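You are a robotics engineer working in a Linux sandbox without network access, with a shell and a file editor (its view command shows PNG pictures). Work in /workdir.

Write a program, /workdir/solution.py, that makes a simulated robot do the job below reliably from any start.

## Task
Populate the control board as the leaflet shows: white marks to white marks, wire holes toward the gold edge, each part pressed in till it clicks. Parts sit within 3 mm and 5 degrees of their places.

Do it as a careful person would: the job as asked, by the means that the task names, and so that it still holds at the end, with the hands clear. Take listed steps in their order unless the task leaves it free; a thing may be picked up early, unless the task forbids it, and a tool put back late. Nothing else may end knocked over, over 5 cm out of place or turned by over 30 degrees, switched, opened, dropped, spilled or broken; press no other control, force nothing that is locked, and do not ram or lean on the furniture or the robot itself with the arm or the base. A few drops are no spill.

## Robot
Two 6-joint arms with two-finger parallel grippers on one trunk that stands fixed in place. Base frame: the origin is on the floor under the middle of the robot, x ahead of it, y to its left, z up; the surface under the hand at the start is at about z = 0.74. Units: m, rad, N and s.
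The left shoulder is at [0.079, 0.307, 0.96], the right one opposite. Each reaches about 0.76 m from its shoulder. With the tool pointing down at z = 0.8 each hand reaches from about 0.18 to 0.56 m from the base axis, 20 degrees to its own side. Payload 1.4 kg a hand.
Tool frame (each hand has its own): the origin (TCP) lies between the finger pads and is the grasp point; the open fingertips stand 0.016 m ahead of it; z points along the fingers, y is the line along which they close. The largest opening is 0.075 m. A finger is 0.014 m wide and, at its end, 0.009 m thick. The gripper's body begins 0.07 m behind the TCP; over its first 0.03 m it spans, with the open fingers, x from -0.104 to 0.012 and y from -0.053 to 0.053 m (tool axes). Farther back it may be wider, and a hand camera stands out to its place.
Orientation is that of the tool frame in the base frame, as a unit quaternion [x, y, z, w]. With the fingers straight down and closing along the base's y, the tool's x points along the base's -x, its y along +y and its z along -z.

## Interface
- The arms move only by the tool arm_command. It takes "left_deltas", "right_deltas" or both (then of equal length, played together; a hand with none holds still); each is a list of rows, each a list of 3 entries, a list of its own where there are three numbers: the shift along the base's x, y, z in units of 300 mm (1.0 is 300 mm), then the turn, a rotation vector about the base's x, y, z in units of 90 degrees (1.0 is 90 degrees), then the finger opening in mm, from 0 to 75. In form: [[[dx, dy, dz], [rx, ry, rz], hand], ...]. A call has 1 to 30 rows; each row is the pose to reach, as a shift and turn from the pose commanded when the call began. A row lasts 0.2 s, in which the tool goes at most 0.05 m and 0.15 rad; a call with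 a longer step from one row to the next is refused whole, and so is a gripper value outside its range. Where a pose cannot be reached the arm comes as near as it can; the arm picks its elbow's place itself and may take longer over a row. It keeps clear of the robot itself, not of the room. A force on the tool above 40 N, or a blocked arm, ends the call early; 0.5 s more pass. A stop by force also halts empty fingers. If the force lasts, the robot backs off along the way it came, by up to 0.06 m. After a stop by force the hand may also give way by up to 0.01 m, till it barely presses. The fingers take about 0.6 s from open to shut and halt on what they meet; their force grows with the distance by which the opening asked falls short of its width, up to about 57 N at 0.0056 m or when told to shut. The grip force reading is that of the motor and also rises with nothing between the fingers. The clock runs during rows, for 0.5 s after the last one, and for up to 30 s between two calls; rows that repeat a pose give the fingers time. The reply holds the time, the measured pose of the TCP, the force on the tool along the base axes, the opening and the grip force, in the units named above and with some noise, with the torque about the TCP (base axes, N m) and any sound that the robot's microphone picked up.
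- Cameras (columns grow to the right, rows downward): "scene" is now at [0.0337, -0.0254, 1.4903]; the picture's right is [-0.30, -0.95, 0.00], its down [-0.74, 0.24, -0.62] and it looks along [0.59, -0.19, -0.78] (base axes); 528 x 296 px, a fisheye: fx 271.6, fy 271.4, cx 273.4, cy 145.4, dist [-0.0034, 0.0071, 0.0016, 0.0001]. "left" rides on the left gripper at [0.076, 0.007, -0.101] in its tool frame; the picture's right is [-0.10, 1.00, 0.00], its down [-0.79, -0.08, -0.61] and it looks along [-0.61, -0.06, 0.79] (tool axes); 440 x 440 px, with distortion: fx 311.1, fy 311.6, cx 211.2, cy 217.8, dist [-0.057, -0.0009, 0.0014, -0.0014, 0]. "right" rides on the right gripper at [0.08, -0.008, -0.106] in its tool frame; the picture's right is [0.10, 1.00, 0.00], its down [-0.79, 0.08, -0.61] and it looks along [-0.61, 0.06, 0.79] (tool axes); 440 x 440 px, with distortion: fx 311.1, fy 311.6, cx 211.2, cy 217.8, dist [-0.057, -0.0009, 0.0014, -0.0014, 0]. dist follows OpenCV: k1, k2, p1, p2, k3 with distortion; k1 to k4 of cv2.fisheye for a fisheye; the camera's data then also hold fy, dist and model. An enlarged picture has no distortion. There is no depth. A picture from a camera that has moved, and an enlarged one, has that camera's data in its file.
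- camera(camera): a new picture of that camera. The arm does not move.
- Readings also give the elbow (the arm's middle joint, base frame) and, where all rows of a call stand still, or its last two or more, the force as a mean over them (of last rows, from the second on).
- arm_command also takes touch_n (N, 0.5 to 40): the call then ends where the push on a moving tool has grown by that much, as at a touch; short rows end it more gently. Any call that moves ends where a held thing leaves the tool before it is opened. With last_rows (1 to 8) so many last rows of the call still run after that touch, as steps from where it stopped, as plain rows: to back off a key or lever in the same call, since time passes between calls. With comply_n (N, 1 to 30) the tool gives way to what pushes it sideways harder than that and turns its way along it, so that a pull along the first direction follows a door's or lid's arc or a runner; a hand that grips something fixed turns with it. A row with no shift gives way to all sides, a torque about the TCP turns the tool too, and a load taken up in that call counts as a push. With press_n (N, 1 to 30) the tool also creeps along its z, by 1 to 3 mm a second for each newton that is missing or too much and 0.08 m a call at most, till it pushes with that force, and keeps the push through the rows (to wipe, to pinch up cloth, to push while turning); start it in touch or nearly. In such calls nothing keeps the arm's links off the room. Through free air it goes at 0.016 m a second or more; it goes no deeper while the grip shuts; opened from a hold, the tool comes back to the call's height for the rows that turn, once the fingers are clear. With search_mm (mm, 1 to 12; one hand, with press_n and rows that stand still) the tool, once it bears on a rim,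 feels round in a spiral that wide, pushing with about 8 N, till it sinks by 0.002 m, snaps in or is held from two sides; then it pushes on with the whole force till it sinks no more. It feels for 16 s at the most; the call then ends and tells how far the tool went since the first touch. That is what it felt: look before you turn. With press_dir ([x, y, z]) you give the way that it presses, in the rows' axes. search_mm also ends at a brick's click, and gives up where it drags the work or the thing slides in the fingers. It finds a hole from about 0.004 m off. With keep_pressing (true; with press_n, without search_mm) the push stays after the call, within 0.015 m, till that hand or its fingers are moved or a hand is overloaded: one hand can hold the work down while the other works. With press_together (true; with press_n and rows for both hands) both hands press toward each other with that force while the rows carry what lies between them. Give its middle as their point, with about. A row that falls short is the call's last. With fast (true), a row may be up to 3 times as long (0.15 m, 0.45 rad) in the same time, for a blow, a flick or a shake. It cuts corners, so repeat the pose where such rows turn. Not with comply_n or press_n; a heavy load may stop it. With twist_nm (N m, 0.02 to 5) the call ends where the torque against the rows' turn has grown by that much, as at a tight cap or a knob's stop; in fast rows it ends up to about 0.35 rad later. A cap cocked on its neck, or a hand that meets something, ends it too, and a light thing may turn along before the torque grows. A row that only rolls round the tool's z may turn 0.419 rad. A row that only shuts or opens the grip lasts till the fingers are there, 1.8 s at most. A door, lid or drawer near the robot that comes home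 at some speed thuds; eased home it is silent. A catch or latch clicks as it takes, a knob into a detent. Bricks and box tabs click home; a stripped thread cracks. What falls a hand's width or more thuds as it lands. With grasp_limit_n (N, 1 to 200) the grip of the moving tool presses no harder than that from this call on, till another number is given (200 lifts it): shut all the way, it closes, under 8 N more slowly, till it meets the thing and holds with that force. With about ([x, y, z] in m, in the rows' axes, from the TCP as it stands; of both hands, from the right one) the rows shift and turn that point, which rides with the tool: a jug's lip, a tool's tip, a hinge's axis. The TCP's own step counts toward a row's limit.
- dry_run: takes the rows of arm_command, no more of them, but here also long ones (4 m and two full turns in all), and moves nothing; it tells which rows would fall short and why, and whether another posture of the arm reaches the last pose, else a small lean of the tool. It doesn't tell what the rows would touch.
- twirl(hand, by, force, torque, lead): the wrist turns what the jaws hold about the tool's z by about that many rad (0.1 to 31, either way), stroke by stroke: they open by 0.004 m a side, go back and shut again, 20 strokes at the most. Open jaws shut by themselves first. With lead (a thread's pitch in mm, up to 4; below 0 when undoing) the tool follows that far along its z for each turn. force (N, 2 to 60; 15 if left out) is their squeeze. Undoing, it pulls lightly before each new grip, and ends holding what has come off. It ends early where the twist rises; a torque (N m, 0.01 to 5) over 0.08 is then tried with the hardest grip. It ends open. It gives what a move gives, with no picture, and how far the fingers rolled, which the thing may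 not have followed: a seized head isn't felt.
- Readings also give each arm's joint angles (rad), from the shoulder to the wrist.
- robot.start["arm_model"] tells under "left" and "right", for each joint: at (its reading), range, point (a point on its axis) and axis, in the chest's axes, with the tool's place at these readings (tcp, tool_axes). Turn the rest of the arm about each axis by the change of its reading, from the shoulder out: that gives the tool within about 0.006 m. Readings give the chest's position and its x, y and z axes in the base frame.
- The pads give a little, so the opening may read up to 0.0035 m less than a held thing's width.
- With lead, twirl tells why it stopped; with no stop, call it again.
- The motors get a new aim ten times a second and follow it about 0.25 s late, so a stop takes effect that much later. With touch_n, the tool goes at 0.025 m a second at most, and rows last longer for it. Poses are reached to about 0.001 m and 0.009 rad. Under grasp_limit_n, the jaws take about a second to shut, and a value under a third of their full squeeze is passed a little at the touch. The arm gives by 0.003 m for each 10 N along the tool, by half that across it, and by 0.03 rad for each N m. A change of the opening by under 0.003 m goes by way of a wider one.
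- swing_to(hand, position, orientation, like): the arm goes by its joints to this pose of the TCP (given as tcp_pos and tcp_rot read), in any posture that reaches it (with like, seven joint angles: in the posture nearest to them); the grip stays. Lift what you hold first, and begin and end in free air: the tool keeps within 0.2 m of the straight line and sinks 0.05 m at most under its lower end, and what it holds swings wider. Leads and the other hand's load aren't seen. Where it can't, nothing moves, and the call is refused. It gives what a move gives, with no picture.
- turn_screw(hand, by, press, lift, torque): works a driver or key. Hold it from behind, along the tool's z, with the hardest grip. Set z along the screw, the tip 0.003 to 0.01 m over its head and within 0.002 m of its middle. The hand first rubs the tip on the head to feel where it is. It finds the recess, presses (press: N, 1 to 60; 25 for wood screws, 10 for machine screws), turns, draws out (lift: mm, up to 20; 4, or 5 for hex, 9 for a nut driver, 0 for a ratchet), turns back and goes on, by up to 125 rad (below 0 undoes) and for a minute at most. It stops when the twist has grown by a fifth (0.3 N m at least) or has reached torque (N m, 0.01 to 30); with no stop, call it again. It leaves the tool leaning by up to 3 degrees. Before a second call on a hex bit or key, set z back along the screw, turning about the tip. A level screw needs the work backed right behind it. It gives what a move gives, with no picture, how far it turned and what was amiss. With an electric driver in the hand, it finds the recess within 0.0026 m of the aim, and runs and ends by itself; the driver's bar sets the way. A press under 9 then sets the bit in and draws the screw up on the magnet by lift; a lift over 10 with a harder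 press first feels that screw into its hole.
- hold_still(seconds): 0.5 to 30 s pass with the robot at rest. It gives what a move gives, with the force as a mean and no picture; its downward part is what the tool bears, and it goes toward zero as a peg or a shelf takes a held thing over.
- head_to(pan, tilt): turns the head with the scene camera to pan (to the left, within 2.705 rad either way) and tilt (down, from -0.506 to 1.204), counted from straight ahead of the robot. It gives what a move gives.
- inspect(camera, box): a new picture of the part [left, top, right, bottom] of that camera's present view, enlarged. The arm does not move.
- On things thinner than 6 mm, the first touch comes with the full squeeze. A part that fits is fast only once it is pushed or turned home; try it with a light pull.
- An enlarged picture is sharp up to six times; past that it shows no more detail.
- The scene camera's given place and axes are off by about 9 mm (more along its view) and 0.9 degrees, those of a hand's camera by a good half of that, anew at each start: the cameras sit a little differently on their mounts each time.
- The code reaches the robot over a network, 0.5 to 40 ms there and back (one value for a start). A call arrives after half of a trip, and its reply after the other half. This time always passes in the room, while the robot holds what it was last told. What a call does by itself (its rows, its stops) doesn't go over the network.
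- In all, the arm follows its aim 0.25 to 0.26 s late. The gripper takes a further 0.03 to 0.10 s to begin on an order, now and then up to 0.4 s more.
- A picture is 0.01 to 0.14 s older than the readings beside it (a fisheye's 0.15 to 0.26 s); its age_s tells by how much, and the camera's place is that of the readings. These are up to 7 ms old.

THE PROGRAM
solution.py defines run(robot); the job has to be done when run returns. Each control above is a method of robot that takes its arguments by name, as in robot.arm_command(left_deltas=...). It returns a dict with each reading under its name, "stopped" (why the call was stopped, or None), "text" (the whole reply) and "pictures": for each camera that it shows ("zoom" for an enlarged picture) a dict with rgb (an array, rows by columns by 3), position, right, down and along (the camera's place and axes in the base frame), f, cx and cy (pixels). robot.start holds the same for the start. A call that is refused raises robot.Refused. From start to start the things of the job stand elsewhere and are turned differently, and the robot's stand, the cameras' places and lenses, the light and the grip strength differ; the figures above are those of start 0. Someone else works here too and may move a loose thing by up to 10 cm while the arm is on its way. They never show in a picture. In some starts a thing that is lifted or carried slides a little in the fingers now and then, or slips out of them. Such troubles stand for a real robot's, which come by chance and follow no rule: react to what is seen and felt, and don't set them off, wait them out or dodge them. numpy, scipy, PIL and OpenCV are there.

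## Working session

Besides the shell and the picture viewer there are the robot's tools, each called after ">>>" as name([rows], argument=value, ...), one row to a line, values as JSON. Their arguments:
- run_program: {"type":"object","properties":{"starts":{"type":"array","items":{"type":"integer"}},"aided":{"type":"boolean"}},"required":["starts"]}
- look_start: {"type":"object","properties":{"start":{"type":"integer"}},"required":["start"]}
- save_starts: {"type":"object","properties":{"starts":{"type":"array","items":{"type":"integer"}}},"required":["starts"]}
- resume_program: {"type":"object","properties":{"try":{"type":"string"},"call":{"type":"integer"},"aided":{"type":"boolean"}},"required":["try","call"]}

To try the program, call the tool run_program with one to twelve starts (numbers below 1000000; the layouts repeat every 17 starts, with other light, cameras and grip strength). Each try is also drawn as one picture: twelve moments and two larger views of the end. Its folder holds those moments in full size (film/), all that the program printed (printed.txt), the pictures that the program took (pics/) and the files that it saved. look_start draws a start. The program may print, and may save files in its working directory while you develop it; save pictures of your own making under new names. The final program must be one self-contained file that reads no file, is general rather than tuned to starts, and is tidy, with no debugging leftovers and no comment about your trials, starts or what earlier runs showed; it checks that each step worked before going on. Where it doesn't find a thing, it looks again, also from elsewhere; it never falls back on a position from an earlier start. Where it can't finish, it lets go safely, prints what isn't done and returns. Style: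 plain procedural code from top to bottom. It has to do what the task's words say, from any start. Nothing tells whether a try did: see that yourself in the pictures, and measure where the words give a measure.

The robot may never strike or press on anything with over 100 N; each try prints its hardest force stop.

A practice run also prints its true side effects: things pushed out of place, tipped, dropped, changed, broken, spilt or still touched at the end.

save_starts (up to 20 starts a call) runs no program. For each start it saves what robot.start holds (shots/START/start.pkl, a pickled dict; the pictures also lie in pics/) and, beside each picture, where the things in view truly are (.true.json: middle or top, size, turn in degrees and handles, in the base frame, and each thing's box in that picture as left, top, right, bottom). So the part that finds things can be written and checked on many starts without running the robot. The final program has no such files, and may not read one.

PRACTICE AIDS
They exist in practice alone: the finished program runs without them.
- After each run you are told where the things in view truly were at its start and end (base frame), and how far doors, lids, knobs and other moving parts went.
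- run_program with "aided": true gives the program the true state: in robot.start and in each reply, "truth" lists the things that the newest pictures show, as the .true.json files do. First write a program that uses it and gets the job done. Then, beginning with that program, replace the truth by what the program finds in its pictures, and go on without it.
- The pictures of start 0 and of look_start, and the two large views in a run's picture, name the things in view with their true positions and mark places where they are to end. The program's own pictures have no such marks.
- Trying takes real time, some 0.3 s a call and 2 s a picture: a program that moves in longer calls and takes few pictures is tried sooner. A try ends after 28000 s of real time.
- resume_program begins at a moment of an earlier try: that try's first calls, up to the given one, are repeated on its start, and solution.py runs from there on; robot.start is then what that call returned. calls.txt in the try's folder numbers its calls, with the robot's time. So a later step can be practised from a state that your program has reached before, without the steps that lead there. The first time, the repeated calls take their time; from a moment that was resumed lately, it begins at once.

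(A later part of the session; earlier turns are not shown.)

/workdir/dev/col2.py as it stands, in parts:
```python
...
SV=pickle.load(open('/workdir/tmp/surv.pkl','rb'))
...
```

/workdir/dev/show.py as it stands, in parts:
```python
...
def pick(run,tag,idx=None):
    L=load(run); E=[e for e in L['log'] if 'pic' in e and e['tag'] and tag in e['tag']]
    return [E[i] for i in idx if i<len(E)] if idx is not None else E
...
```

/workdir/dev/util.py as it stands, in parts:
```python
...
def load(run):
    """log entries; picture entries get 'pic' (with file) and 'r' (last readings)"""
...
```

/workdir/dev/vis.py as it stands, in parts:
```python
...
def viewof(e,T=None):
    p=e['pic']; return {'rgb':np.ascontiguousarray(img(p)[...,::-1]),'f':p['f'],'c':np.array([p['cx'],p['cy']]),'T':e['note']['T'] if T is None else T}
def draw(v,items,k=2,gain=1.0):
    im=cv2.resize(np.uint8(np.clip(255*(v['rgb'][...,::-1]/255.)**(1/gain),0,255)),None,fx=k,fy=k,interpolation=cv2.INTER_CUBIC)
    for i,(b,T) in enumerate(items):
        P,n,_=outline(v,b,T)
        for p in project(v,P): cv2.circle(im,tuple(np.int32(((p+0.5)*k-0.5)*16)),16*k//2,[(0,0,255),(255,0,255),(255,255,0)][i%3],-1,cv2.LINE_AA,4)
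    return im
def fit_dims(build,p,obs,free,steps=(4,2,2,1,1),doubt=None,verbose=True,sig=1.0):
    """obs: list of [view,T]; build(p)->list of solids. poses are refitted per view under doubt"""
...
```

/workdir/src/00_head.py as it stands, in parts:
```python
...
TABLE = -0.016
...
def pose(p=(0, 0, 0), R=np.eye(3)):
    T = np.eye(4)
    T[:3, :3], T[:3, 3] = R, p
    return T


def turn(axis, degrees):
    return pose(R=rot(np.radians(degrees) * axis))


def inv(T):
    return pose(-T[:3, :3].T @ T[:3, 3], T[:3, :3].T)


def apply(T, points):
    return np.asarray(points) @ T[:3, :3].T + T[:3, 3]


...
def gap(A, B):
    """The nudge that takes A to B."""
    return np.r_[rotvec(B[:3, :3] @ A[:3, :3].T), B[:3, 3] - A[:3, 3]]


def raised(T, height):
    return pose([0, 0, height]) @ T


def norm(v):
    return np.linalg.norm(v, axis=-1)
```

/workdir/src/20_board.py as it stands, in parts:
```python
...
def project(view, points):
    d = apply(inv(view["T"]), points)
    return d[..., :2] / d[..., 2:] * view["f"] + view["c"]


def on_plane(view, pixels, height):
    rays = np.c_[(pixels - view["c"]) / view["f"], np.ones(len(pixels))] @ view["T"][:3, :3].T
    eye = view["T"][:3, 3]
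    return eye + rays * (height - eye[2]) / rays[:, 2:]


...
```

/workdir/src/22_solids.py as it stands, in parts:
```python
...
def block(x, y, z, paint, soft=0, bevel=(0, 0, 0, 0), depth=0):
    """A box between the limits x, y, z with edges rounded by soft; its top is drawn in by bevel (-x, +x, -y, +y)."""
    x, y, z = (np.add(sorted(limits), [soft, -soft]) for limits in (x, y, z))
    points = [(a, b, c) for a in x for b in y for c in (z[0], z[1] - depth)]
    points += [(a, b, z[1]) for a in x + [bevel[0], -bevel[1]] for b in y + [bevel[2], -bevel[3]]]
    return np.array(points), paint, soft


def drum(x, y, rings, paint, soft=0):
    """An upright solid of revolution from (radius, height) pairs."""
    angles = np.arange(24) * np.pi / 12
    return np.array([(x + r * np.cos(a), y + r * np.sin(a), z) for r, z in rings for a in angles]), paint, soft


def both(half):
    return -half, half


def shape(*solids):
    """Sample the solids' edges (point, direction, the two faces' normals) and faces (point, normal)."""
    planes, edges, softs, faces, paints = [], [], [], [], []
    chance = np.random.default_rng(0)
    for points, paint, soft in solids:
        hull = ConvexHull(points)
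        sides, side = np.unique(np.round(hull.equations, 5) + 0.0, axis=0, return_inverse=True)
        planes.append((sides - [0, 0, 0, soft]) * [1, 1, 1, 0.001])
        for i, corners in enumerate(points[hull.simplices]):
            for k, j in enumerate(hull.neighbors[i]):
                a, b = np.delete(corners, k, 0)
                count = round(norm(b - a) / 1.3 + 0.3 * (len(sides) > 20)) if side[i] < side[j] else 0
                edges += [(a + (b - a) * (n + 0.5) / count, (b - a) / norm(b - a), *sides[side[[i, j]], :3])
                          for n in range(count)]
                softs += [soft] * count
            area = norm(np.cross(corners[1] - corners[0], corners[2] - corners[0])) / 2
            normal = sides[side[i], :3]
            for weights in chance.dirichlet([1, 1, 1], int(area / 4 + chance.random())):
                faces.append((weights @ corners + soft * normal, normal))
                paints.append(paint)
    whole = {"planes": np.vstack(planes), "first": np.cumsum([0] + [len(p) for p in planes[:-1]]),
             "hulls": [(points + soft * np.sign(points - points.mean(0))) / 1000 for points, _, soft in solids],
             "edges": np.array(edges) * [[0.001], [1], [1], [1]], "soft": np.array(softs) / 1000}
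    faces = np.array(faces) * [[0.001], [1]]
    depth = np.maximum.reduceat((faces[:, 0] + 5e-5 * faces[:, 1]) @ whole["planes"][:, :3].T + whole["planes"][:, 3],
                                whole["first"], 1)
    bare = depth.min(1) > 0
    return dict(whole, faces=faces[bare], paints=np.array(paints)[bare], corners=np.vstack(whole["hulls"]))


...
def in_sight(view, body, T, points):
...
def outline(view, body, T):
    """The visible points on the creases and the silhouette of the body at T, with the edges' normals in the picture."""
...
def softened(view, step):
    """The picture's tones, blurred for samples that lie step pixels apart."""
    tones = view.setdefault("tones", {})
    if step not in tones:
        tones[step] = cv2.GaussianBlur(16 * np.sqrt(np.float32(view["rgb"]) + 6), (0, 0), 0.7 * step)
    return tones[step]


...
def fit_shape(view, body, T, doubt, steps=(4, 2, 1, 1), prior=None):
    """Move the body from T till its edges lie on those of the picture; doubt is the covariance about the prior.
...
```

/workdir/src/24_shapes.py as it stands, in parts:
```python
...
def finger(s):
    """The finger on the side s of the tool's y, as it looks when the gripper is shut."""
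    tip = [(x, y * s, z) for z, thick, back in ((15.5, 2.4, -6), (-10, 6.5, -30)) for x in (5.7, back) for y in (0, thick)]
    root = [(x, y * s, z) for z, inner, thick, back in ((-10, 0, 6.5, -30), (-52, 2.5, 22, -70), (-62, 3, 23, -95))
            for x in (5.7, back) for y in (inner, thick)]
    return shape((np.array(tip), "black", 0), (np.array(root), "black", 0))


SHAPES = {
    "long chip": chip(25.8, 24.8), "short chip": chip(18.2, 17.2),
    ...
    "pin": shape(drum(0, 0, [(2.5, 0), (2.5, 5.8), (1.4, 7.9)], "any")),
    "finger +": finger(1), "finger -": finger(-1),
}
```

View /workdir/tmp/a.png

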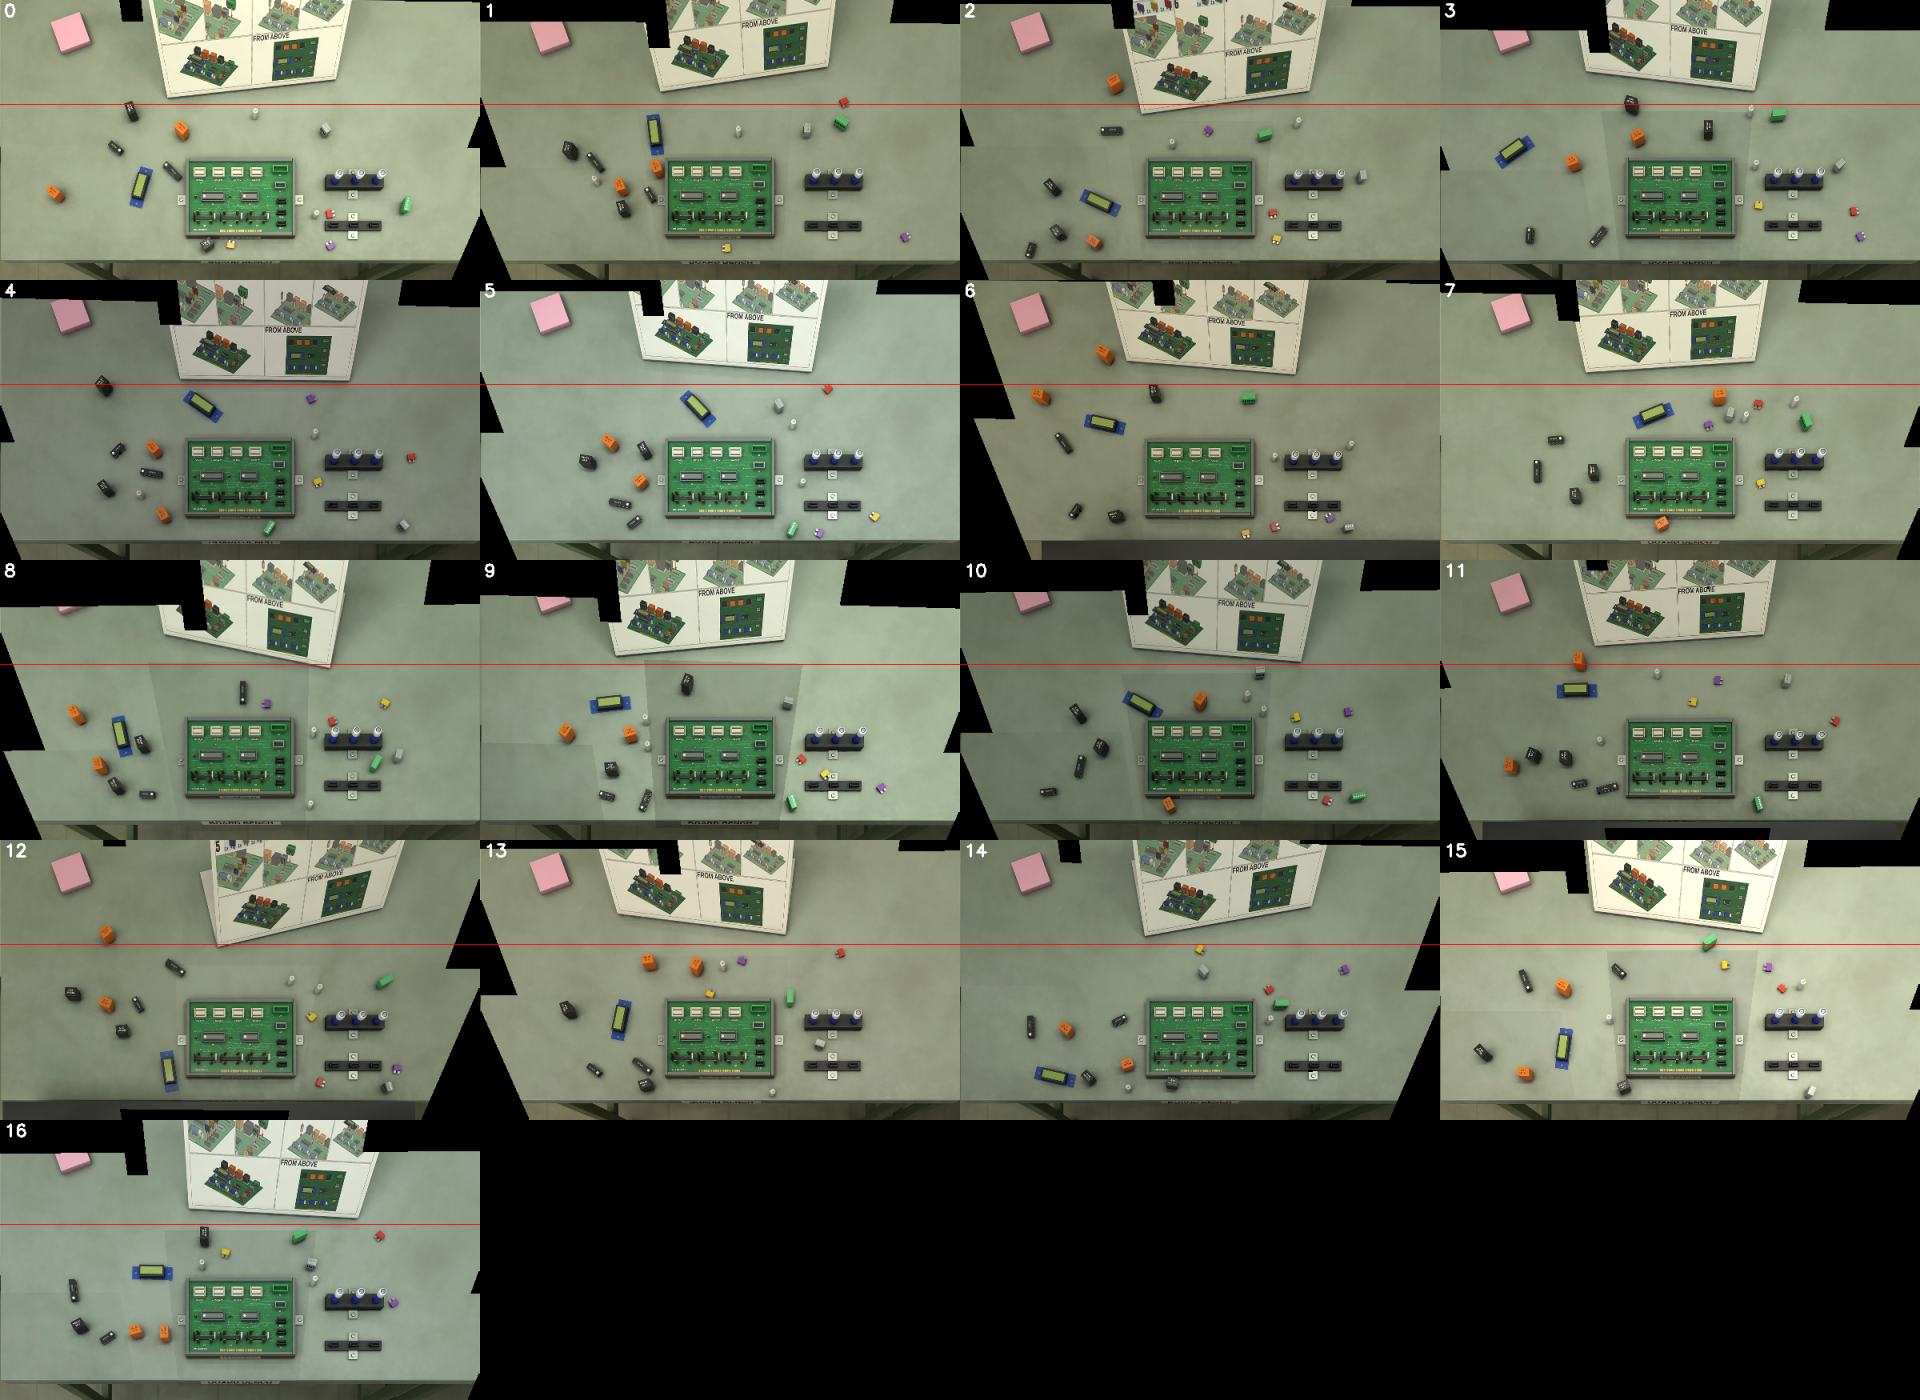

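```bash
cd /workdir && cat > dev/fur2.py <<'EOF'
exec(open('/workdir/dev/col2.py').read().split("if __name__")[0])
def obs_for(P,lay=range(17),m=110):
    O=[]
    for s in lay:
        for w in SV[s]['views'][:9]:
            v=viewof(w,w['T']); p=project(v,P)
            if min(p.min(),528-p.max())>m: O.append([v,np.eye(4)])
    return O
D=np.diag([.0005,.0005,.001,.0006,.0006,.0003])**2
def hand_obs(tags):
    O=[]
    for r in('010_start0','010_start10'):
        for e in load(r)['log']:
            if 'pic' in e and e.get('note',{}).get('T') is not None and e['tag'] and any(t in e['tag'] for t in tags): O.append([viewof(e),np.eye(4)])
    return O
print(set(e['tag'] for e in load('010_start0')['log']))
O=obs_for(np.array([0.04,-0.28,0]),m=60)
cr=lambda p:[block((p['x0'],p['x1']),(p['y0'],p['y1']),(-16,p['h']),'black',p['s'])]
p=fit_dims(cr,dict(x0=24,x1=56,y0=-352,y1=-210,h=2,s=0.5),O,['x0','x1','y0','y1','h'],doubt=D,sig=3)
ims=[draw(o[0],[(shape(*cr(p)),o[1])],1) for o in O[:2]]
O=obs_for(np.array([-0.067,-0.28,0]),m=60)
fr=lambda p:[block((p['x0'],p['x1']),(p['y0'],p['y1']),(-16,p['h']),'black',0.3)]+[block((p['fx']-5,p['fx']+5),(y-11.5+p['fy'],y+11.5+p['fy']),(p['h'],p['h']+8),'black') for y in(-230,-280,-330)]
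p=fit_dims(fr,dict(x0=-80,x1=-55,y0=-352,y1=-211,h=-10,fx=-66,fy=0),O,['x0','x1','y0','y1','h','fx','fy'],doubt=D,sig=3)
ims+=[draw(o[0],[(shape(*fr(p)),o[1])],1) for o in O[:1]]
O=[[viewof(SV[s]['views'][0],SV[s]['views'][0]['T']),np.eye(4)] for s in range(17)]
def fm(p): return [block((s*p['xi'],s*p['xo']),both(p['yo']),(-16,p['h']),'any',0.3) for s in(1,-1)]+[block(both(p['xo']),(s*p['yi'],s*p['yo']),(-16,p['h']),'any',0.3) for s in(1,-1)]+[block(both(88),both(128),(-16,0),'any')]+[block(both(p['tw']),(s*p['yo'],s*p['tl']),(-16,p['th']),'any') for s in(1,-1)]
p=fit_dims(fm,dict(xi=87,xo=96,yi=127,yo=135,h=4,tw=11,tl=157,th=-14),O,['xi','xo','yi','yo','h','tw','tl','th'],doubt=D*0.1,sig=2)
ims+=[draw(o[0],[(shape(*fm(p)),o[1])],1) for o in O[:2]]
w=SV[0]['views'][-1]; ims.append(viewof(w,w['T'])['rgb'][...,::-1])
cv2.imwrite('/workdir/tmp/a.png',np.vstack([np.hstack(ims[:3]),np.hstack(ims[3:])]))
EOF
time python3 dev/fur2.py
```

```text
{'J4', 'J6', 'reg', 'F2', None, 'black plug-in relay', 'P1', 'C3', 'red plug-in fuse', 'grey terminal plug', 'U1', 'short chip', 'U2', 'P2', 'long chip', 'C1', 'white spacer', 'K2', 'K3', 'yellow plug-in fuse', 'K1', 'round blue capacitor', 'display module', 'fingers', 'F3', 'K4', 'purple plug-in fuse', 'orange plug-in relay', 'F1', 'green terminal plug'}
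x0=32.33(0.15) x1=65.04(0.16) y0=-358.39(0.17) y1=-210.16(0.15) h=-14.23(0.08) | n 20 score 0.90
x0=-77.01(0.15) x1=-50.98(0.15) y0=-352.22(0.16) y1=-209.99(0.15) h=-12.01(0.13) fx=-64.66(0.16) fy=-0.67(0.15) | n 19 score 0.86
xi=88.89(0.04) xo=89.12(0.03) yi=126.82(0.14) yo=135.88(0.02) h=-7.03(0.08) tw=11.55(0.04) tl=156.23(0.06) th=-12.21(0.09) | n 17 score 0.70
real	0m32.025s
user	0m29.741s
sys	0m0.640s
```

View /workdir/tmp/a.png

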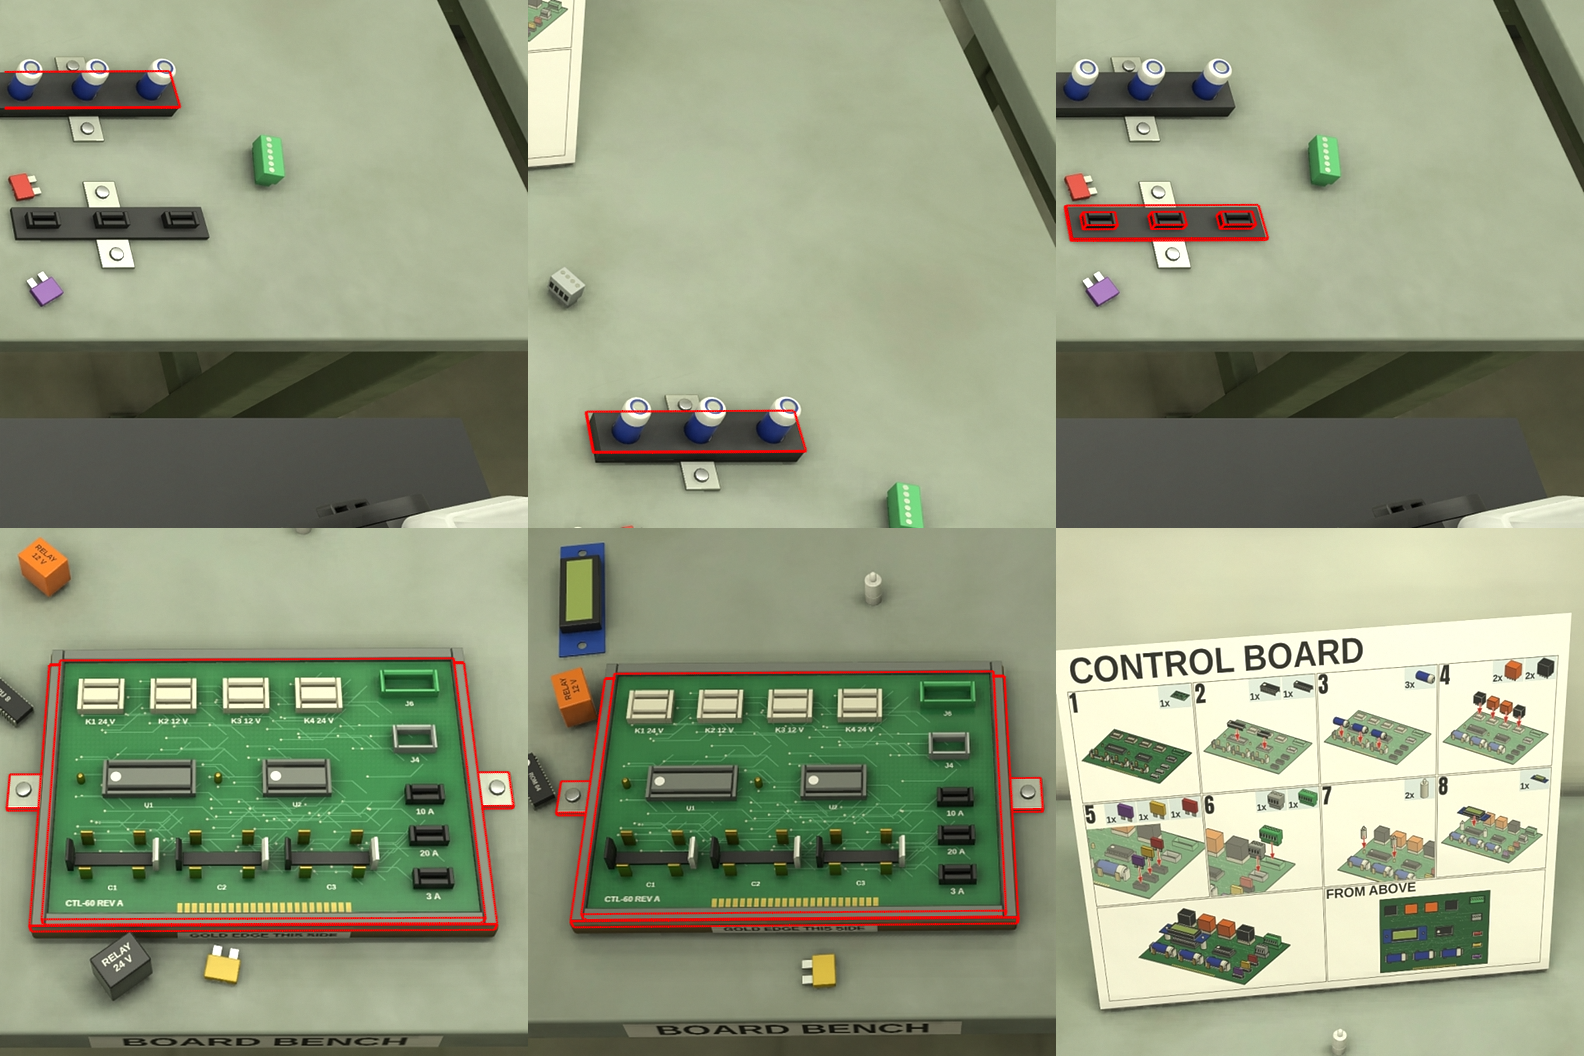

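```bash
cd /workdir && cat > dev/fur3.py <<'EOF'
exec(open('/workdir/dev/col2.py').read().split("if __name__")[0])
w=SV[0]['views'][-1]; v=viewof(w,w['T'])
a,b=on_plane(v,np.array([[45,481],[492,441.]]),TABLE+0.002); u=(b-a)/norm(b-a); print(a,b,norm(b-a))
for h in(0.05,0.1,0.15,0.2,0.25,0.3):
    c=on_plane(v,np.array([[515,85.]]),h)[0]; print(h,(c-b)@u,(c-b)@np.cross(Z,u))
fr=shape(*[block((s*85.5,s*93.5),both(133.5),(-16,3),'any') for s in(1,-1)],*[block(both(93.5),(s*125.5,s*133.5),(-16,3),'any') for s in(1,-1)],block(both(88),both(128),(-16,0),'any'),block((24,56),(-350,-210),(-16,0),'black'))
ims=[]
for tag in('J6','C1','round blue','F3'):
    for e in pick('010_start0',tag)[:9:4]:
        if e.get('note',{}).get('T') is None: continue
        v=viewof(e); ims.append(draw(v,[(fr,np.eye(4))],1))
print(len(ims)); ims+=[ims[0]*0]*8
cv2.imwrite('/workdir/tmp/a.png',np.vstack([np.hstack(ims[:4]),np.hstack(ims[4:8])]))
EOF
python3 dev/fur3.py; cat dev/exp3.py | head -60
```

```text
[ 0.2547  0.1809 -0.014 ] [ 0.3    -0.2377 -0.014 ] 0.42105847934777646
0.05 0.13773688115992594 0.47300324483488204
0.1 0.1028377672094611 0.3914217047757166
0.15 0.06793865325899617 0.30984016471655096
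0.2 0.03303953930853131 0.2282586246573853
0.25 -0.0018595746419335453 0.14667708459821974
0.3 -0.036758688592398454 0.06509554453905414
6
SOCK = {"K1": (62, 101), "K2": (62, 55), "K3": (62, 8), "K4": (62, -39), "J6": (66, -96), "J4": (26, -96), "F1": (-12, -99), "F2": (-39, -99), "F3": (-66, -99), "U1": (0, 68), "U2": (0, -22), "P1": (0, 110), "P2": (0, 26), "C1": (-52, 88), "C2": (-52, 24), "C3": (-52, -40)}
def visible(h, P, r):
    e = inv(tool(h) @ S[h]["mount"]); d = apply(e, P); u = d[:2] / d[2] * 311 + [211, 218]
    return d[2] > 0 and 30 < u[0] < 410 and 30 < u[1] and (u[1] < 140 or (u[1] < 235 and 160 < u[0] < 290)) and norm(d) < r
def run(robot):
    start_up(robot, n=8)
    truth = {}
    for e in LOG:
        for t in e.get("truth", []): truth[(t["name"], round(t["centre"][0], 2), round(t["centre"][1], 2))] = t
    for h, spots in (("left", [(40, 90), (-30, 70), (30, 10)]), ("right", [(45, -80), (-40, -80), (-25, -30)])):
        go(h, ready(h))
        for sp in spots:
            P = np.r_[sp, 0] * 1e-3
            for yaw, pitch in ((0, 0), (0, -25), (-SIDE[h] * 90, 0), (-SIDE[h] * 130, 0), (SIDE[h] * 60, 0), (-SIDE[h] * 45, 15)):
                R = ori(yaw, pitch); look = R[:3, :3] @ np.array([-0.72, 0, 0.7])
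                T = pose(P - look * 0.2 - R[:3, :3] @ S[h]["mount"][:3, 3]) @ R
                T[2, 3] = max(T[2, 3], 0.05)
                if not path_ok(h, T, 0.028): continue
                go(h, T)
                S["tag"] = "reg"
                v = sight_board(h, P * 0.6, 0.08)
                if v is None: continue
                corr = v["T"] @ inv(v["given"])
                for k, s in SOCK.items():
                    Q = np.r_[s, 6] * 1e-3
                    if norm(Q - P) < 0.06 and visible(h, Q, 0.25):
                        S["tag"] = k
                        w = zoom(h, Q, 0.036 if k[0] in "UC" else 0.024)
                        note(T=v["T"] @ inv(v["given"]) @ w["given"])
        S["tag"] = None
        go(h, ready(h))
        for t in truth.values():
            P = apply(S["base"], t["centre"])
            if P[1] * SIDE[h] < 0 or "board" in t["name"]: continue
            go(h, raised(tool(h), max(0, 0.1 - tool(h)[2, 3])))
            for yaw, pitch in ((0, 0), (0, -35), (-SIDE[h] * 100, 0), (-SIDE[h] * 140, 10), (SIDE[h] * 60, 0), (SIDE[h] * 20, 20)):
                R = ori(yaw, pitch); look = R[:3, :3] @ np.array([-0.72, 0, 0.7])
                T = pose(P - look * 0.2 - R[:3, :3] @ S[h]["mount"][:3, 3]) @ R
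                T[2, 3] = max(T[2, 3], 0.062)
                if not path_ok(h, T, 0.04): continue
                S["tag"] = None
                go(h, T)
                S["tag"] = t["name"]
                w = zoom(h, P, 0.008 + 0.6 * max(t["size"]))
                note(T=w["T"], thing=t, base=S["base"])
        S["tag"] = None
        go(h, raised(tool(h), max(0, 0.1 - tool(h)[2, 3])))
        go(h, ready(h))
        for o in (75, 50, 30, 16, 6, 0):
            S[h]["opening"] = o; play(h, [S[h]["aim"]] * 4)
            S["tag"] = "fingers"
            enlarge(h, np.array([220, 220]), 220); note(hand=h)
            enlarge(h, np.array([220, 190]), 130 if o > 30 else 60); note(hand=h)
        S[h]["opening"] = 75; S["tag"] = None
        park(h)
```

View /workdir/tmp/a.png

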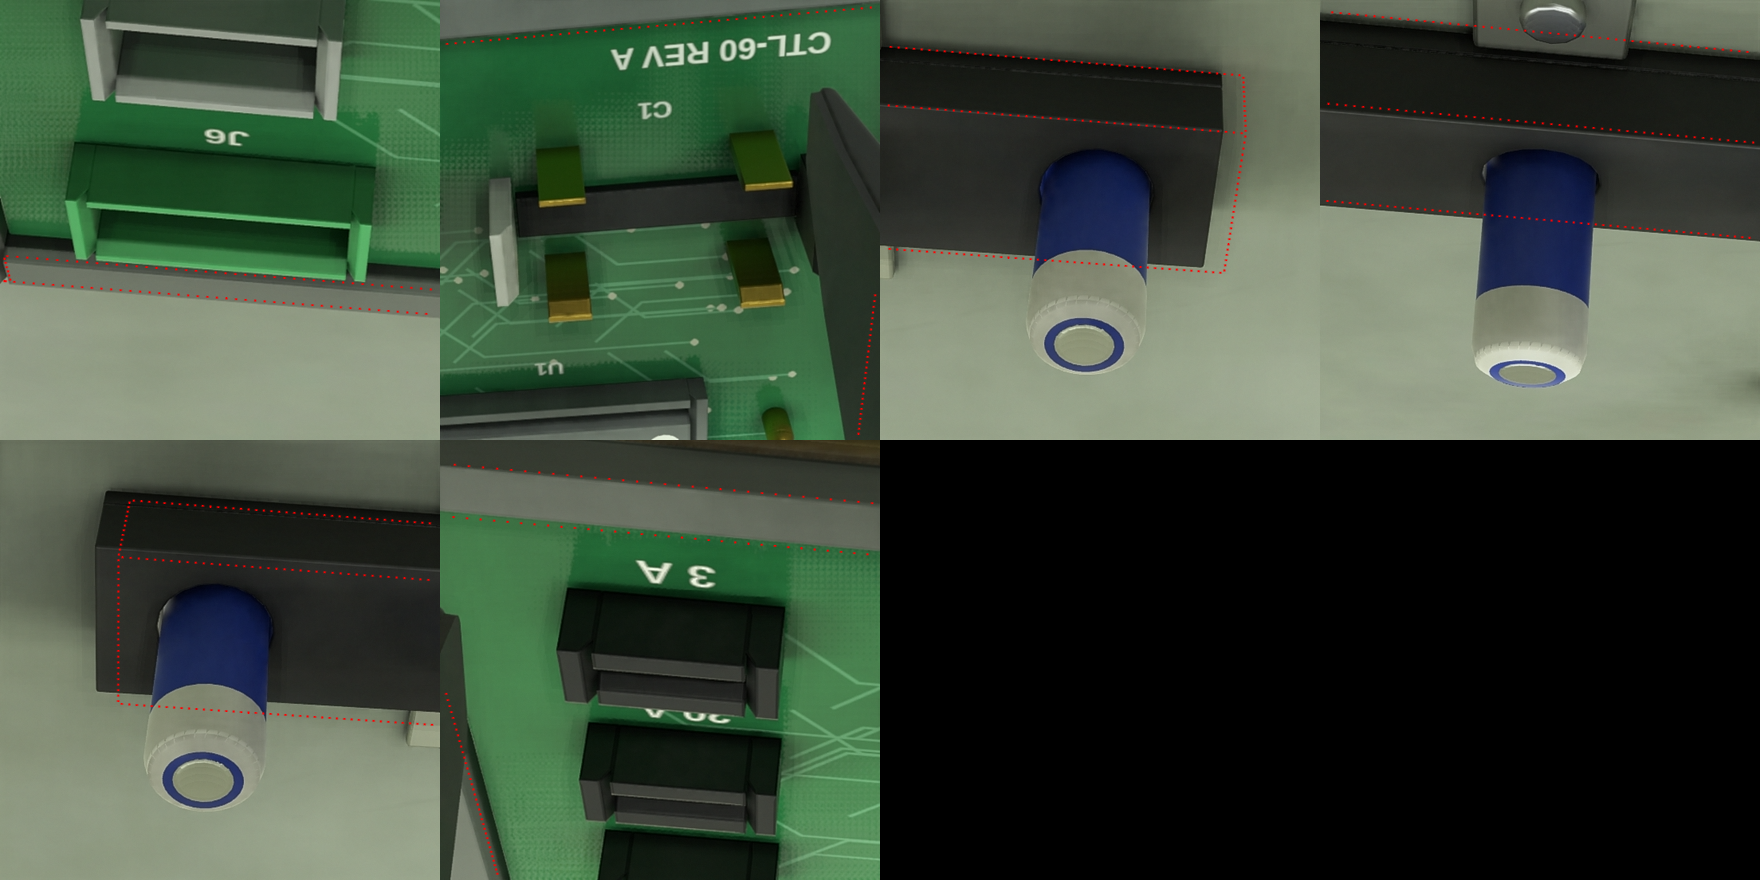

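```bash
cd /workdir && python3 - <<'EOF'
s=open('src/22_solids.py').read()
# coarser sampling for big shapes
s=s.replace('''def shape(*solids):
    """Sample the solids' edges (point, direction, the two faces' normals) and faces (point, normal)."""''','''def shape(*solids, grain=1.3):
    """Sample the solids' edges (point, direction, the two faces' normals) and faces (point, normal)."""''')
s=s.replace("round(norm(b - a) / 1.3 + 0.3","round(norm(b - a) / grain + 0.3").replace("int(area / 4 + chance.random())","int(area / (1.5 * grain) ** 2 + chance.random())")
s=s.replace('''    return dict(whole, faces=faces[bare], paints=np.array(paints)[bare], corners=np.vstack(whole["hulls"]))''','''    corners = np.vstack(whole["hulls"])
    return dict(whole, faces=faces[bare], paints=np.array(paints)[bare], corners=corners,
                middle=(corners.min(0) + corners.max(0)) / 2, radius=norm(np.ptp(corners, axis=0)) / 2)''')
open('src/22_solids.py','w').write(s)
s=open('src/24_shapes.py').read()
s=s.replace('''SHAPES = {''','''def bolted(x, y):
    return block((x - 11.5, x + 11.5), (y - 11.5, y + 11.5), (-16, -13), "any"), drum(x, y, [(5, -13), (5, -9)], "any")


SHAPES = {''')
s=s.replace('''    "finger +": finger(1), "finger -": finger(-1),
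}''','''    "finger +": finger(1), "finger -": finger(-1),
    "frame": shape(block(both(86), both(126), (-16, 0), "any"), *bolted(0, 145), *bolted(0, -145),
                   *(block((85.5 * s, 93.5 * s), both(133.5), (-16, 3), "any") for s in (1, -1)),
                   *(block(both(93.5), (125.5 * s, 133.5 * s), (-16, 3), "any") for s in (1, -1)), grain=5),
    "capacitor rack": shape(block(both(16), both(70), (-16, 0), "black"), *bolted(27, 0), *bolted(-27, 0), grain=3),
    "fuse rack": shape(block(both(13), both(70), (-16, -12), "black"), *bolted(24, 0), *bolted(-24, 0),
                       *(block(both(5), (y - 11.5, y + 11.5), (-12, -4), "black") for y in (-50, 0, 50)), grain=3),
    "leaflet": shape((np.array([(x, y, z) for x, z in ((-3, -16), (-3, -6), (150, 260), (160, -16)) for y in both(213)]),
                      "any", 0), grain=30),
}''')
open('src/24_shapes.py','w').write(s)
EOF
cat > src/26_find.py <<'EOF'


# ---------------------------------------------------------------- finding a part in a picture

# Each paint's limits of lightness, of red against green and of blue against both: logarithms, with the table at 0.
PAINTS = {"black": ((-3, -0.72), (-0.5, 0.1), (-0.2, 0.15)), "white": ((-0.45, 1), (0.02, 0.09), (-0.02, 0.14)),
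          "grey": ((-0.8, 0.3), (0, 0.05), (0.02, 0.09)), "metal": ((-0.6, 1), (-0.08, 0.1), (-0.1, 0.15)),
          "orange": ((-1.3, 0.3), (0.38, 0.72), (-1.4, -0.45)), "red": ((-1.4, 0.2), (0.78, 1.4), (-0.8, -0.2)),
          "yellow": ((-1.1, 0.4), (0.05, 0.28), (-1.6, -0.55)), "purple": ((-1.3, 0.3), (0.2, 0.65), (0.25, 0.7)),
          "green": ((-1.3, 0.3), (-0.8, -0.3), (-0.2, 0.05)), "blue": ((-1.7, 0), (-0.5, -0.1), (0.4, 1.3)),
          "lime": ((-0.6, 0.3), (-0.12, 0), (-0.6, -0.3))}
GRAIN = 0.0006


def colours(rgb):
    """Lightness and two hues of each pixel, measured against the table's."""
    tones = np.log(cv2.GaussianBlur(np.float32(rgb), (0, 0), 0.7) + 12) @ np.float32([[1, 3, -1.5], [1, -3, -1.5], [1, 0, 3]]) / 3
    plain = tones[::3, ::3].reshape(-1, 3)
    middle, width = np.array([5, -0.04, -0.16]), np.array([1, 0.12, 0.2])
    for shrink in (1, 0.6, 0.3):
        near = (abs(plain - middle) < shrink * width).all(1)
        middle = np.median(plain[near], 0) if near.sum() > 30 else middle
    return tones - np.float32(middle)


def painted(tones, paint):
    """How well (0 to 1) each pixel agrees with the paint."""
    low, high = np.float32(PAINTS[paint]).T
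    beyond = (tones - np.clip(tones, low, high)) / np.float32([0.12, 0.03, 0.04])
    return np.exp(-0.5 * (beyond ** 2).sum(-1))


def cut_out(view, point, radius):
    """The view round a point at a fixed scale, with a stack of maps: edges in eight directions, then the paints."""
    depth = apply(inv(view["T"]), point)[2]
    k, size = depth / view["f"] / GRAIN, 2 * int(radius / GRAIN)
    shift = size / 2 - k * project(view, point)
    sharp = cv2.GaussianBlur(view["rgb"], (0, 0), max(0.1, 0.4 / k - 0.3))
    rgb = cv2.warpAffine(sharp, np.c_[k * np.eye(2), shift], (size, size), borderMode=cv2.BORDER_REPLICATE)
    patch = {"rgb": rgb, "f": k * view["f"], "c": k * view["c"] + shift, "T": view["T"], "screens": view.get("screens", [])}
    dx, dy = (cv2.Sobel(softened(patch, 1), -1, *order, scale=0.25) for order in ((1, 0), (0, 1)))
    power = [((dx * np.cos(a) + dy * np.sin(a)) ** 2).sum(-1) for a in np.float32(np.arange(8) * np.pi / 8)]
    maps = [cv2.dilate(np.maximum(power[i] - power[i - 4], 0) / (power[i] + 30), np.ones((3, 3))) for i in range(8)]
    tones = colours(rgb)
    patch["maps"] = np.array([cv2.GaussianBlur(edge, (0, 0), 0.8) for edge in maps] + [painted(tones, paint) for paint in PAINTS])
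    return patch


def main_paint(body):
    paints, counts = np.unique(body["paints"][body["paints"] != "any"], return_counts=True)
    return paints[counts.argmax()]


def likeness(patch, body, T, shifts):
    """How well (up to 1) the patch shows the body at T, for each of some shifts in pixels."""
    points, normals, _ = outline(patch, body, T)
    spots, facing = apply(T, body["faces"][:, 0]), body["faces"][:, 1] @ T[:3, :3].T
    ray = patch["T"][:3, 3] - spots
    seen = ((facing * ray).sum(1) > 0.2 * norm(ray)) & (body["paints"] != "any")
    seen[seen] = in_sight(patch, body, T, spots[seen])
    if len(points) < 12 or seen.sum() < 6:
        return np.zeros(len(shifts))
    thin = 1 + len(points) // 120
    pixels, normals = project(patch, points[::thin]), normals[::thin]
    terms = [(pixels, np.round(np.arctan2(normals[:, 1], normals[:, 0]) * 8 / np.pi) % 8, 0.5)]
    paints, counts = np.unique(body["paints"][seen], return_counts=True)
    for paint, count, share in zip(paints, counts, counts ** 0.4 / (counts ** 0.4).sum()):
        own = spots[seen & (body["paints"] == paint)][::1 + count // 50]
        terms.append((project(patch, own), 8 + list(PAINTS).index(paint), 0.5 * share))
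    if main_paint(body) not in ("white", "grey"):
        rim = project(patch, apply(T, body["corners"]))
        rim = cv2.convexHull(np.float32(rim))[:, 0]
        rim = np.vstack([rim + t * (np.roll(rim, 1, 0) - rim) for t in (0, 0.25, 0.5, 0.75)])
        outward = rim - rim.mean(0)
        terms.append((rim + 6 * outward / norm(outward)[:, None], 8 + list(PAINTS).index(main_paint(body)), -0.3))
    size, total = len(patch["rgb"]), 0
    for pixels, layer, weight in terms:
        index = np.int64(np.round(pixels) @ [1, size] + layer * size * size)
        total = total + weight * patch["maps"].take(index[:, None] + shifts @ [1, size], mode="clip").mean(0)
    return total


def resting(name, face):
    """The pose of a part that rests with one of six faces on z = 0, its middle over the origin."""
    R = turn(*[(X, 0), (Y, 90), (Y, -90), (X, 90), (X, -90), (X, 180)][face])
    corners = apply(R, SHAPES[name]["corners"])
    return pose(-np.r_[apply(R, SHAPES[name]["middle"])[:2], corners[:, 2].min()]) @ R


def locate(view, name, point, reach, poses, doubt):
    """Look for a part within reach of the line of sight to a point; poses gives its ways to lie, with their heights.

    Gives the likeness (up to 1) and the pose of the best fit.
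    """
    body = SHAPES[name]
    patch = cut_out(view, point, reach + body["radius"] + 0.008)
    steps = np.arange(-int(reach / GRAIN / 2), int(reach / GRAIN / 2) + 1) * 2
    shifts, middle, guesses = np.stack(np.meshgrid(steps, steps), -1).reshape(-1, 2), project(patch, point), []
    for T in poses:
        own = apply(T, body["middle"])
        scores = likeness(patch, body, pose(on_plane(patch, middle[None], own[2])[0] - own) @ T, shifts)
        guesses.append((scores.max(), pose(on_plane(patch, middle + shifts[[scores.argmax()]], own[2])[0] - own) @ T))
    guesses.sort(key=lambda guess: -guess[0])
    tried, fits = [], []
    for score, T in guesses:
        if len(tried) < 4 and score > guesses[0][0] - 0.12 and all(norm(gap(T, other)[:3]) > 0.3 for other in tried):
            tried.append(T)
            T = fit_shape(patch, body, T, doubt, (2, 1))[0]
            T, _, edges = fit_shape(view, body, T, doubt, (2, 1) if view["f"] > 1.5 * patch["f"] else (1,))
            fits.append((0.7 * likeness(patch, body, T, np.zeros((1, 2), int))[0] + 0.3 * edges, T))
    return max(fits, key=lambda fit: fit[0])
EOF
cat > dev/loc1.py <<'EOF'
exec(open('/workdir/dev/col2.py').read().split("if __name__")[0])
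import time
OUT=pickle.load(open('/workdir/tmp/col.pkl','rb'))
B=[o[1] if 'fuse' in o[0]['n'] else o[0] for o in OUT]
FLAT=np.diag([.002,.002,.1,.003,.003,.0003])**2
def ways(n,faces): return [raised(turn(Z,a)@resting(n,f),TABLE) for f in faces for a in np.arange(0,360,7.5)[:1 if n in('spacer','capacitor') and f==0 else None]]
rng=np.random.default_rng(0)
RIV={'long chip':['short chip','black relay'],'short chip':['long chip','black relay'],'black relay':['short chip','long chip'],'spacer':['grey plug'],'grey plug':['spacer'],'orange relay':['red fuse'],'red fuse':['orange relay']}
import collections
R=collections.defaultdict(list);t0=time.time()
for x in B:
    n=x['n']
    if n=='capacitor': continue
    w=SV[x['s']]['views'][x['k']]; v=viewof(w,w['T']); P=apply(x['T'],SHAPES[n]['middle'])+np.r_[rng.uniform(-.006,.006,2),0]
    sc,T=locate(v,n,P,0.012,ways(n,[1 if 'fuse' in n else 0]),FLAT)
    d=gap(x['T'],T); a=np.degrees(d[2]); 
    if 'relay' in n or n=='display': a=(a+90)%180-90
    if n=='spacer': a=0
    e=norm(apply(T,SHAPES[n]['middle'])-apply(x['T'],SHAPES[n]['middle']))*1e3
    riv=[locate(v,m,P,0.012,ways(m,[1 if 'fuse' in m else 0]),FLAT)[0] for m in RIV.get(n,[])]
    R[n].append([sc,abs(a),e,sc-max(riv+[0]),max(riv+[0])])
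    if abs(a)>3 or e>1.2: print('bad',x['s'],n,sc,a,e)
for n in R: r=np.array(R[n]); print('%-13s'%n,len(r),'score min %.2f med %.2f | ang max %.1f pos max %.1f | margin min %.2f rival max %.2f'%(r[:,0].min(),np.median(r[:,0]),r[:,1].max(),r[:,2].max(),r[:,3].min(),r[:,4].max()))
print(time.time()-t0)
EOF
python3 dev/loc1.py
```

```text
bad 0 orange relay 0.9738582140720587 0.0631627676038704 2.585245731071541
bad 1 black relay 0.9545993311057557 0.8959653556382108 3.385885643544555
bad 2 orange relay 0.8793128423682697 -2.1314077225089108 1.878605145596597
bad 2 green plug 0.8428468151997308 0.6016242652268929 4.386468539055772
bad 3 orange relay 0.9016942619286861 3.5664583151597355 2.779608333316949
bad 3 black relay 0.9178275958079998 -0.9102919443975566 4.337221690075303
bad 3 purple fuse 0.9189120138330105 -0.3393639719270983 4.71226074852148
bad 4 yellow fuse 0.9004756808793954 -4.7029982950505085 0.6708019030283089
bad 5 grey plug 0.8954657792531231 -0.6719868794119515 4.030310266902812
bad 7 orange relay 0.8947006339019192 5.541378497089369 1.2310521561017074
bad 8 grey plug 0.7151331795835807 91.31392448420098 7.535344743291236
bad 9 orange relay 0.9122712769553798 4.928654064885677 1.3811770582744227
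bad 9 yellow fuse 0.893167679220221 2.7153612139008647 2.285073505273561
bad 9 grey plug 0.7742704585006885 -18.3580834939447 1.9259166377461774
bad 12 orange relay 0.9238202890336189 3.298497280821664 2.3347267948088835
bad 13 purple fuse 0.6898776395280657 -20.25215931734154 5.741970180623434
bad 14 orange relay 0.9164271455975663 0.06149957899879155 2.106420271591855
bad 14 grey plug 0.9002647382572808 0.45547775043754685 4.091664949260982
bad 15 orange relay 0.936719202289739 89.96851822809538 3.9526705609193433
bad 15 green plug 0.8182564075980737 0.32522933007733984 4.561655481254893
bad 15 grey plug 0.8699891996575204 -0.5941895129820542 4.484925365955401
bad 15 red fuse 0.6094014262611812 -169.4202511619115 2.3818373093973806
bad 16 grey plug 0.8868544799928254 179.19414771603817 3.996257596176176
long chip     17 score min 0.91 med 0.93 | ang max 0.1 pos max 0.1 | margin min 0.05 rival max 0.88
short chip    17 score min 0.91 med 0.92 | ang max 0.2 pos max 0.1 | margin min 0.07 rival max 0.85
black relay   34 score min 0.75 med 0.92 | ang max 1.7 pos max 4.3 | margin min 0.19 rival max 0.74
orange relay  34 score min 0.88 med 0.93 | ang max 90.0 pos max 4.0 | margin min 0.37 rival max 0.54
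red fuse      17 score min 0.61 med 0.85 | ang max 169.4 pos max 2.4 | margin min 0.24 rival max 0.60
yellow fuse   17 score min 0.84 med 0.90 | ang max 4.7 pos max 2.3 | margin min 0.84 rival max 0.00
purple fuse   17 score min 0.69 med 0.91 | ang max 20.3 pos max 5.7 | margin min 0.69 rival max 0.00
green plug    17 score min 0.56 med 0.87 | ang max 0.6 pos max 4.6 | margin min 0.56 rival max 0.00
grey plug     17 score min 0.69 med 0.90 | ang max 179.2 pos max 7.5 | margin min 0.06 rival max 0.73
spacer        34 score min 0.85 med 0.88 | ang max 0.0 pos max 0.5 | margin min 0.16 rival max 0.72
display       11 score min 0.82 med 0.91 | ang max 0.0 pos max 0.4 | margin min 0.82 rival max 0.00
131.93875193595886
```

```bash
cd /workdir && cat > dev/loc2.py <<'EOF'
exec(open('/workdir/dev/loc1.py').read().split("for x in B:")[0])
cases=[(0,'orange relay'),(1,'black relay'),(2,'green plug'),(3,'purple fuse'),(4,'yellow fuse'),(5,'grey plug'),(8,'grey plug'),(9,'grey plug'),(13,'purple fuse'),(15,'orange relay'),(15,'red fuse'),(16,'grey plug')]
ims=[]
for x in B:
    n=x['n']
    if (x['s'],n) not in cases: continue
    w=SV[x['s']]['views'][x['k']]; v=viewof(w,w['T']); P=apply(x['T'],SHAPES[n]['middle'])
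    sc,T=locate(v,n,P,0.012,ways(n,[1 if 'fuse' in n else 0]),FLAT)
    p=cut_out(v,P,0.03); im=draw(p,[(SHAPES[n],T)],1); im=cv2.resize(p['rgb'][...,::-1],None,fx=3,fy=3,interpolation=cv2.INTER_CUBIC)
    for col,TT in(((0,0,255),T),((255,0,0),x['T'])):
        for q in project(p,outline(p,SHAPES[n],TT)[0]): cv2.circle(im,tuple(np.int32(((q+0.5)*3-0.5)*16)),14,col,-1,cv2.LINE_AA,4)
    cv2.putText(im,'%d %.2f %.2f'%(x['s'],sc,likeness(p,SHAPES[n],x['T'],np.zeros((1,2),int))[0]),(5,20),0,0.6,(255,255,255),2); ims.append(im)
ims+=[ims[0]*0]*5
cv2.imwrite('/workdir/tmp/a.png',np.vstack([np.hstack(ims[i:i+5]) for i in(0,5,10)]))
EOF
python3 dev/loc2.py
```

```text
(no output)
```

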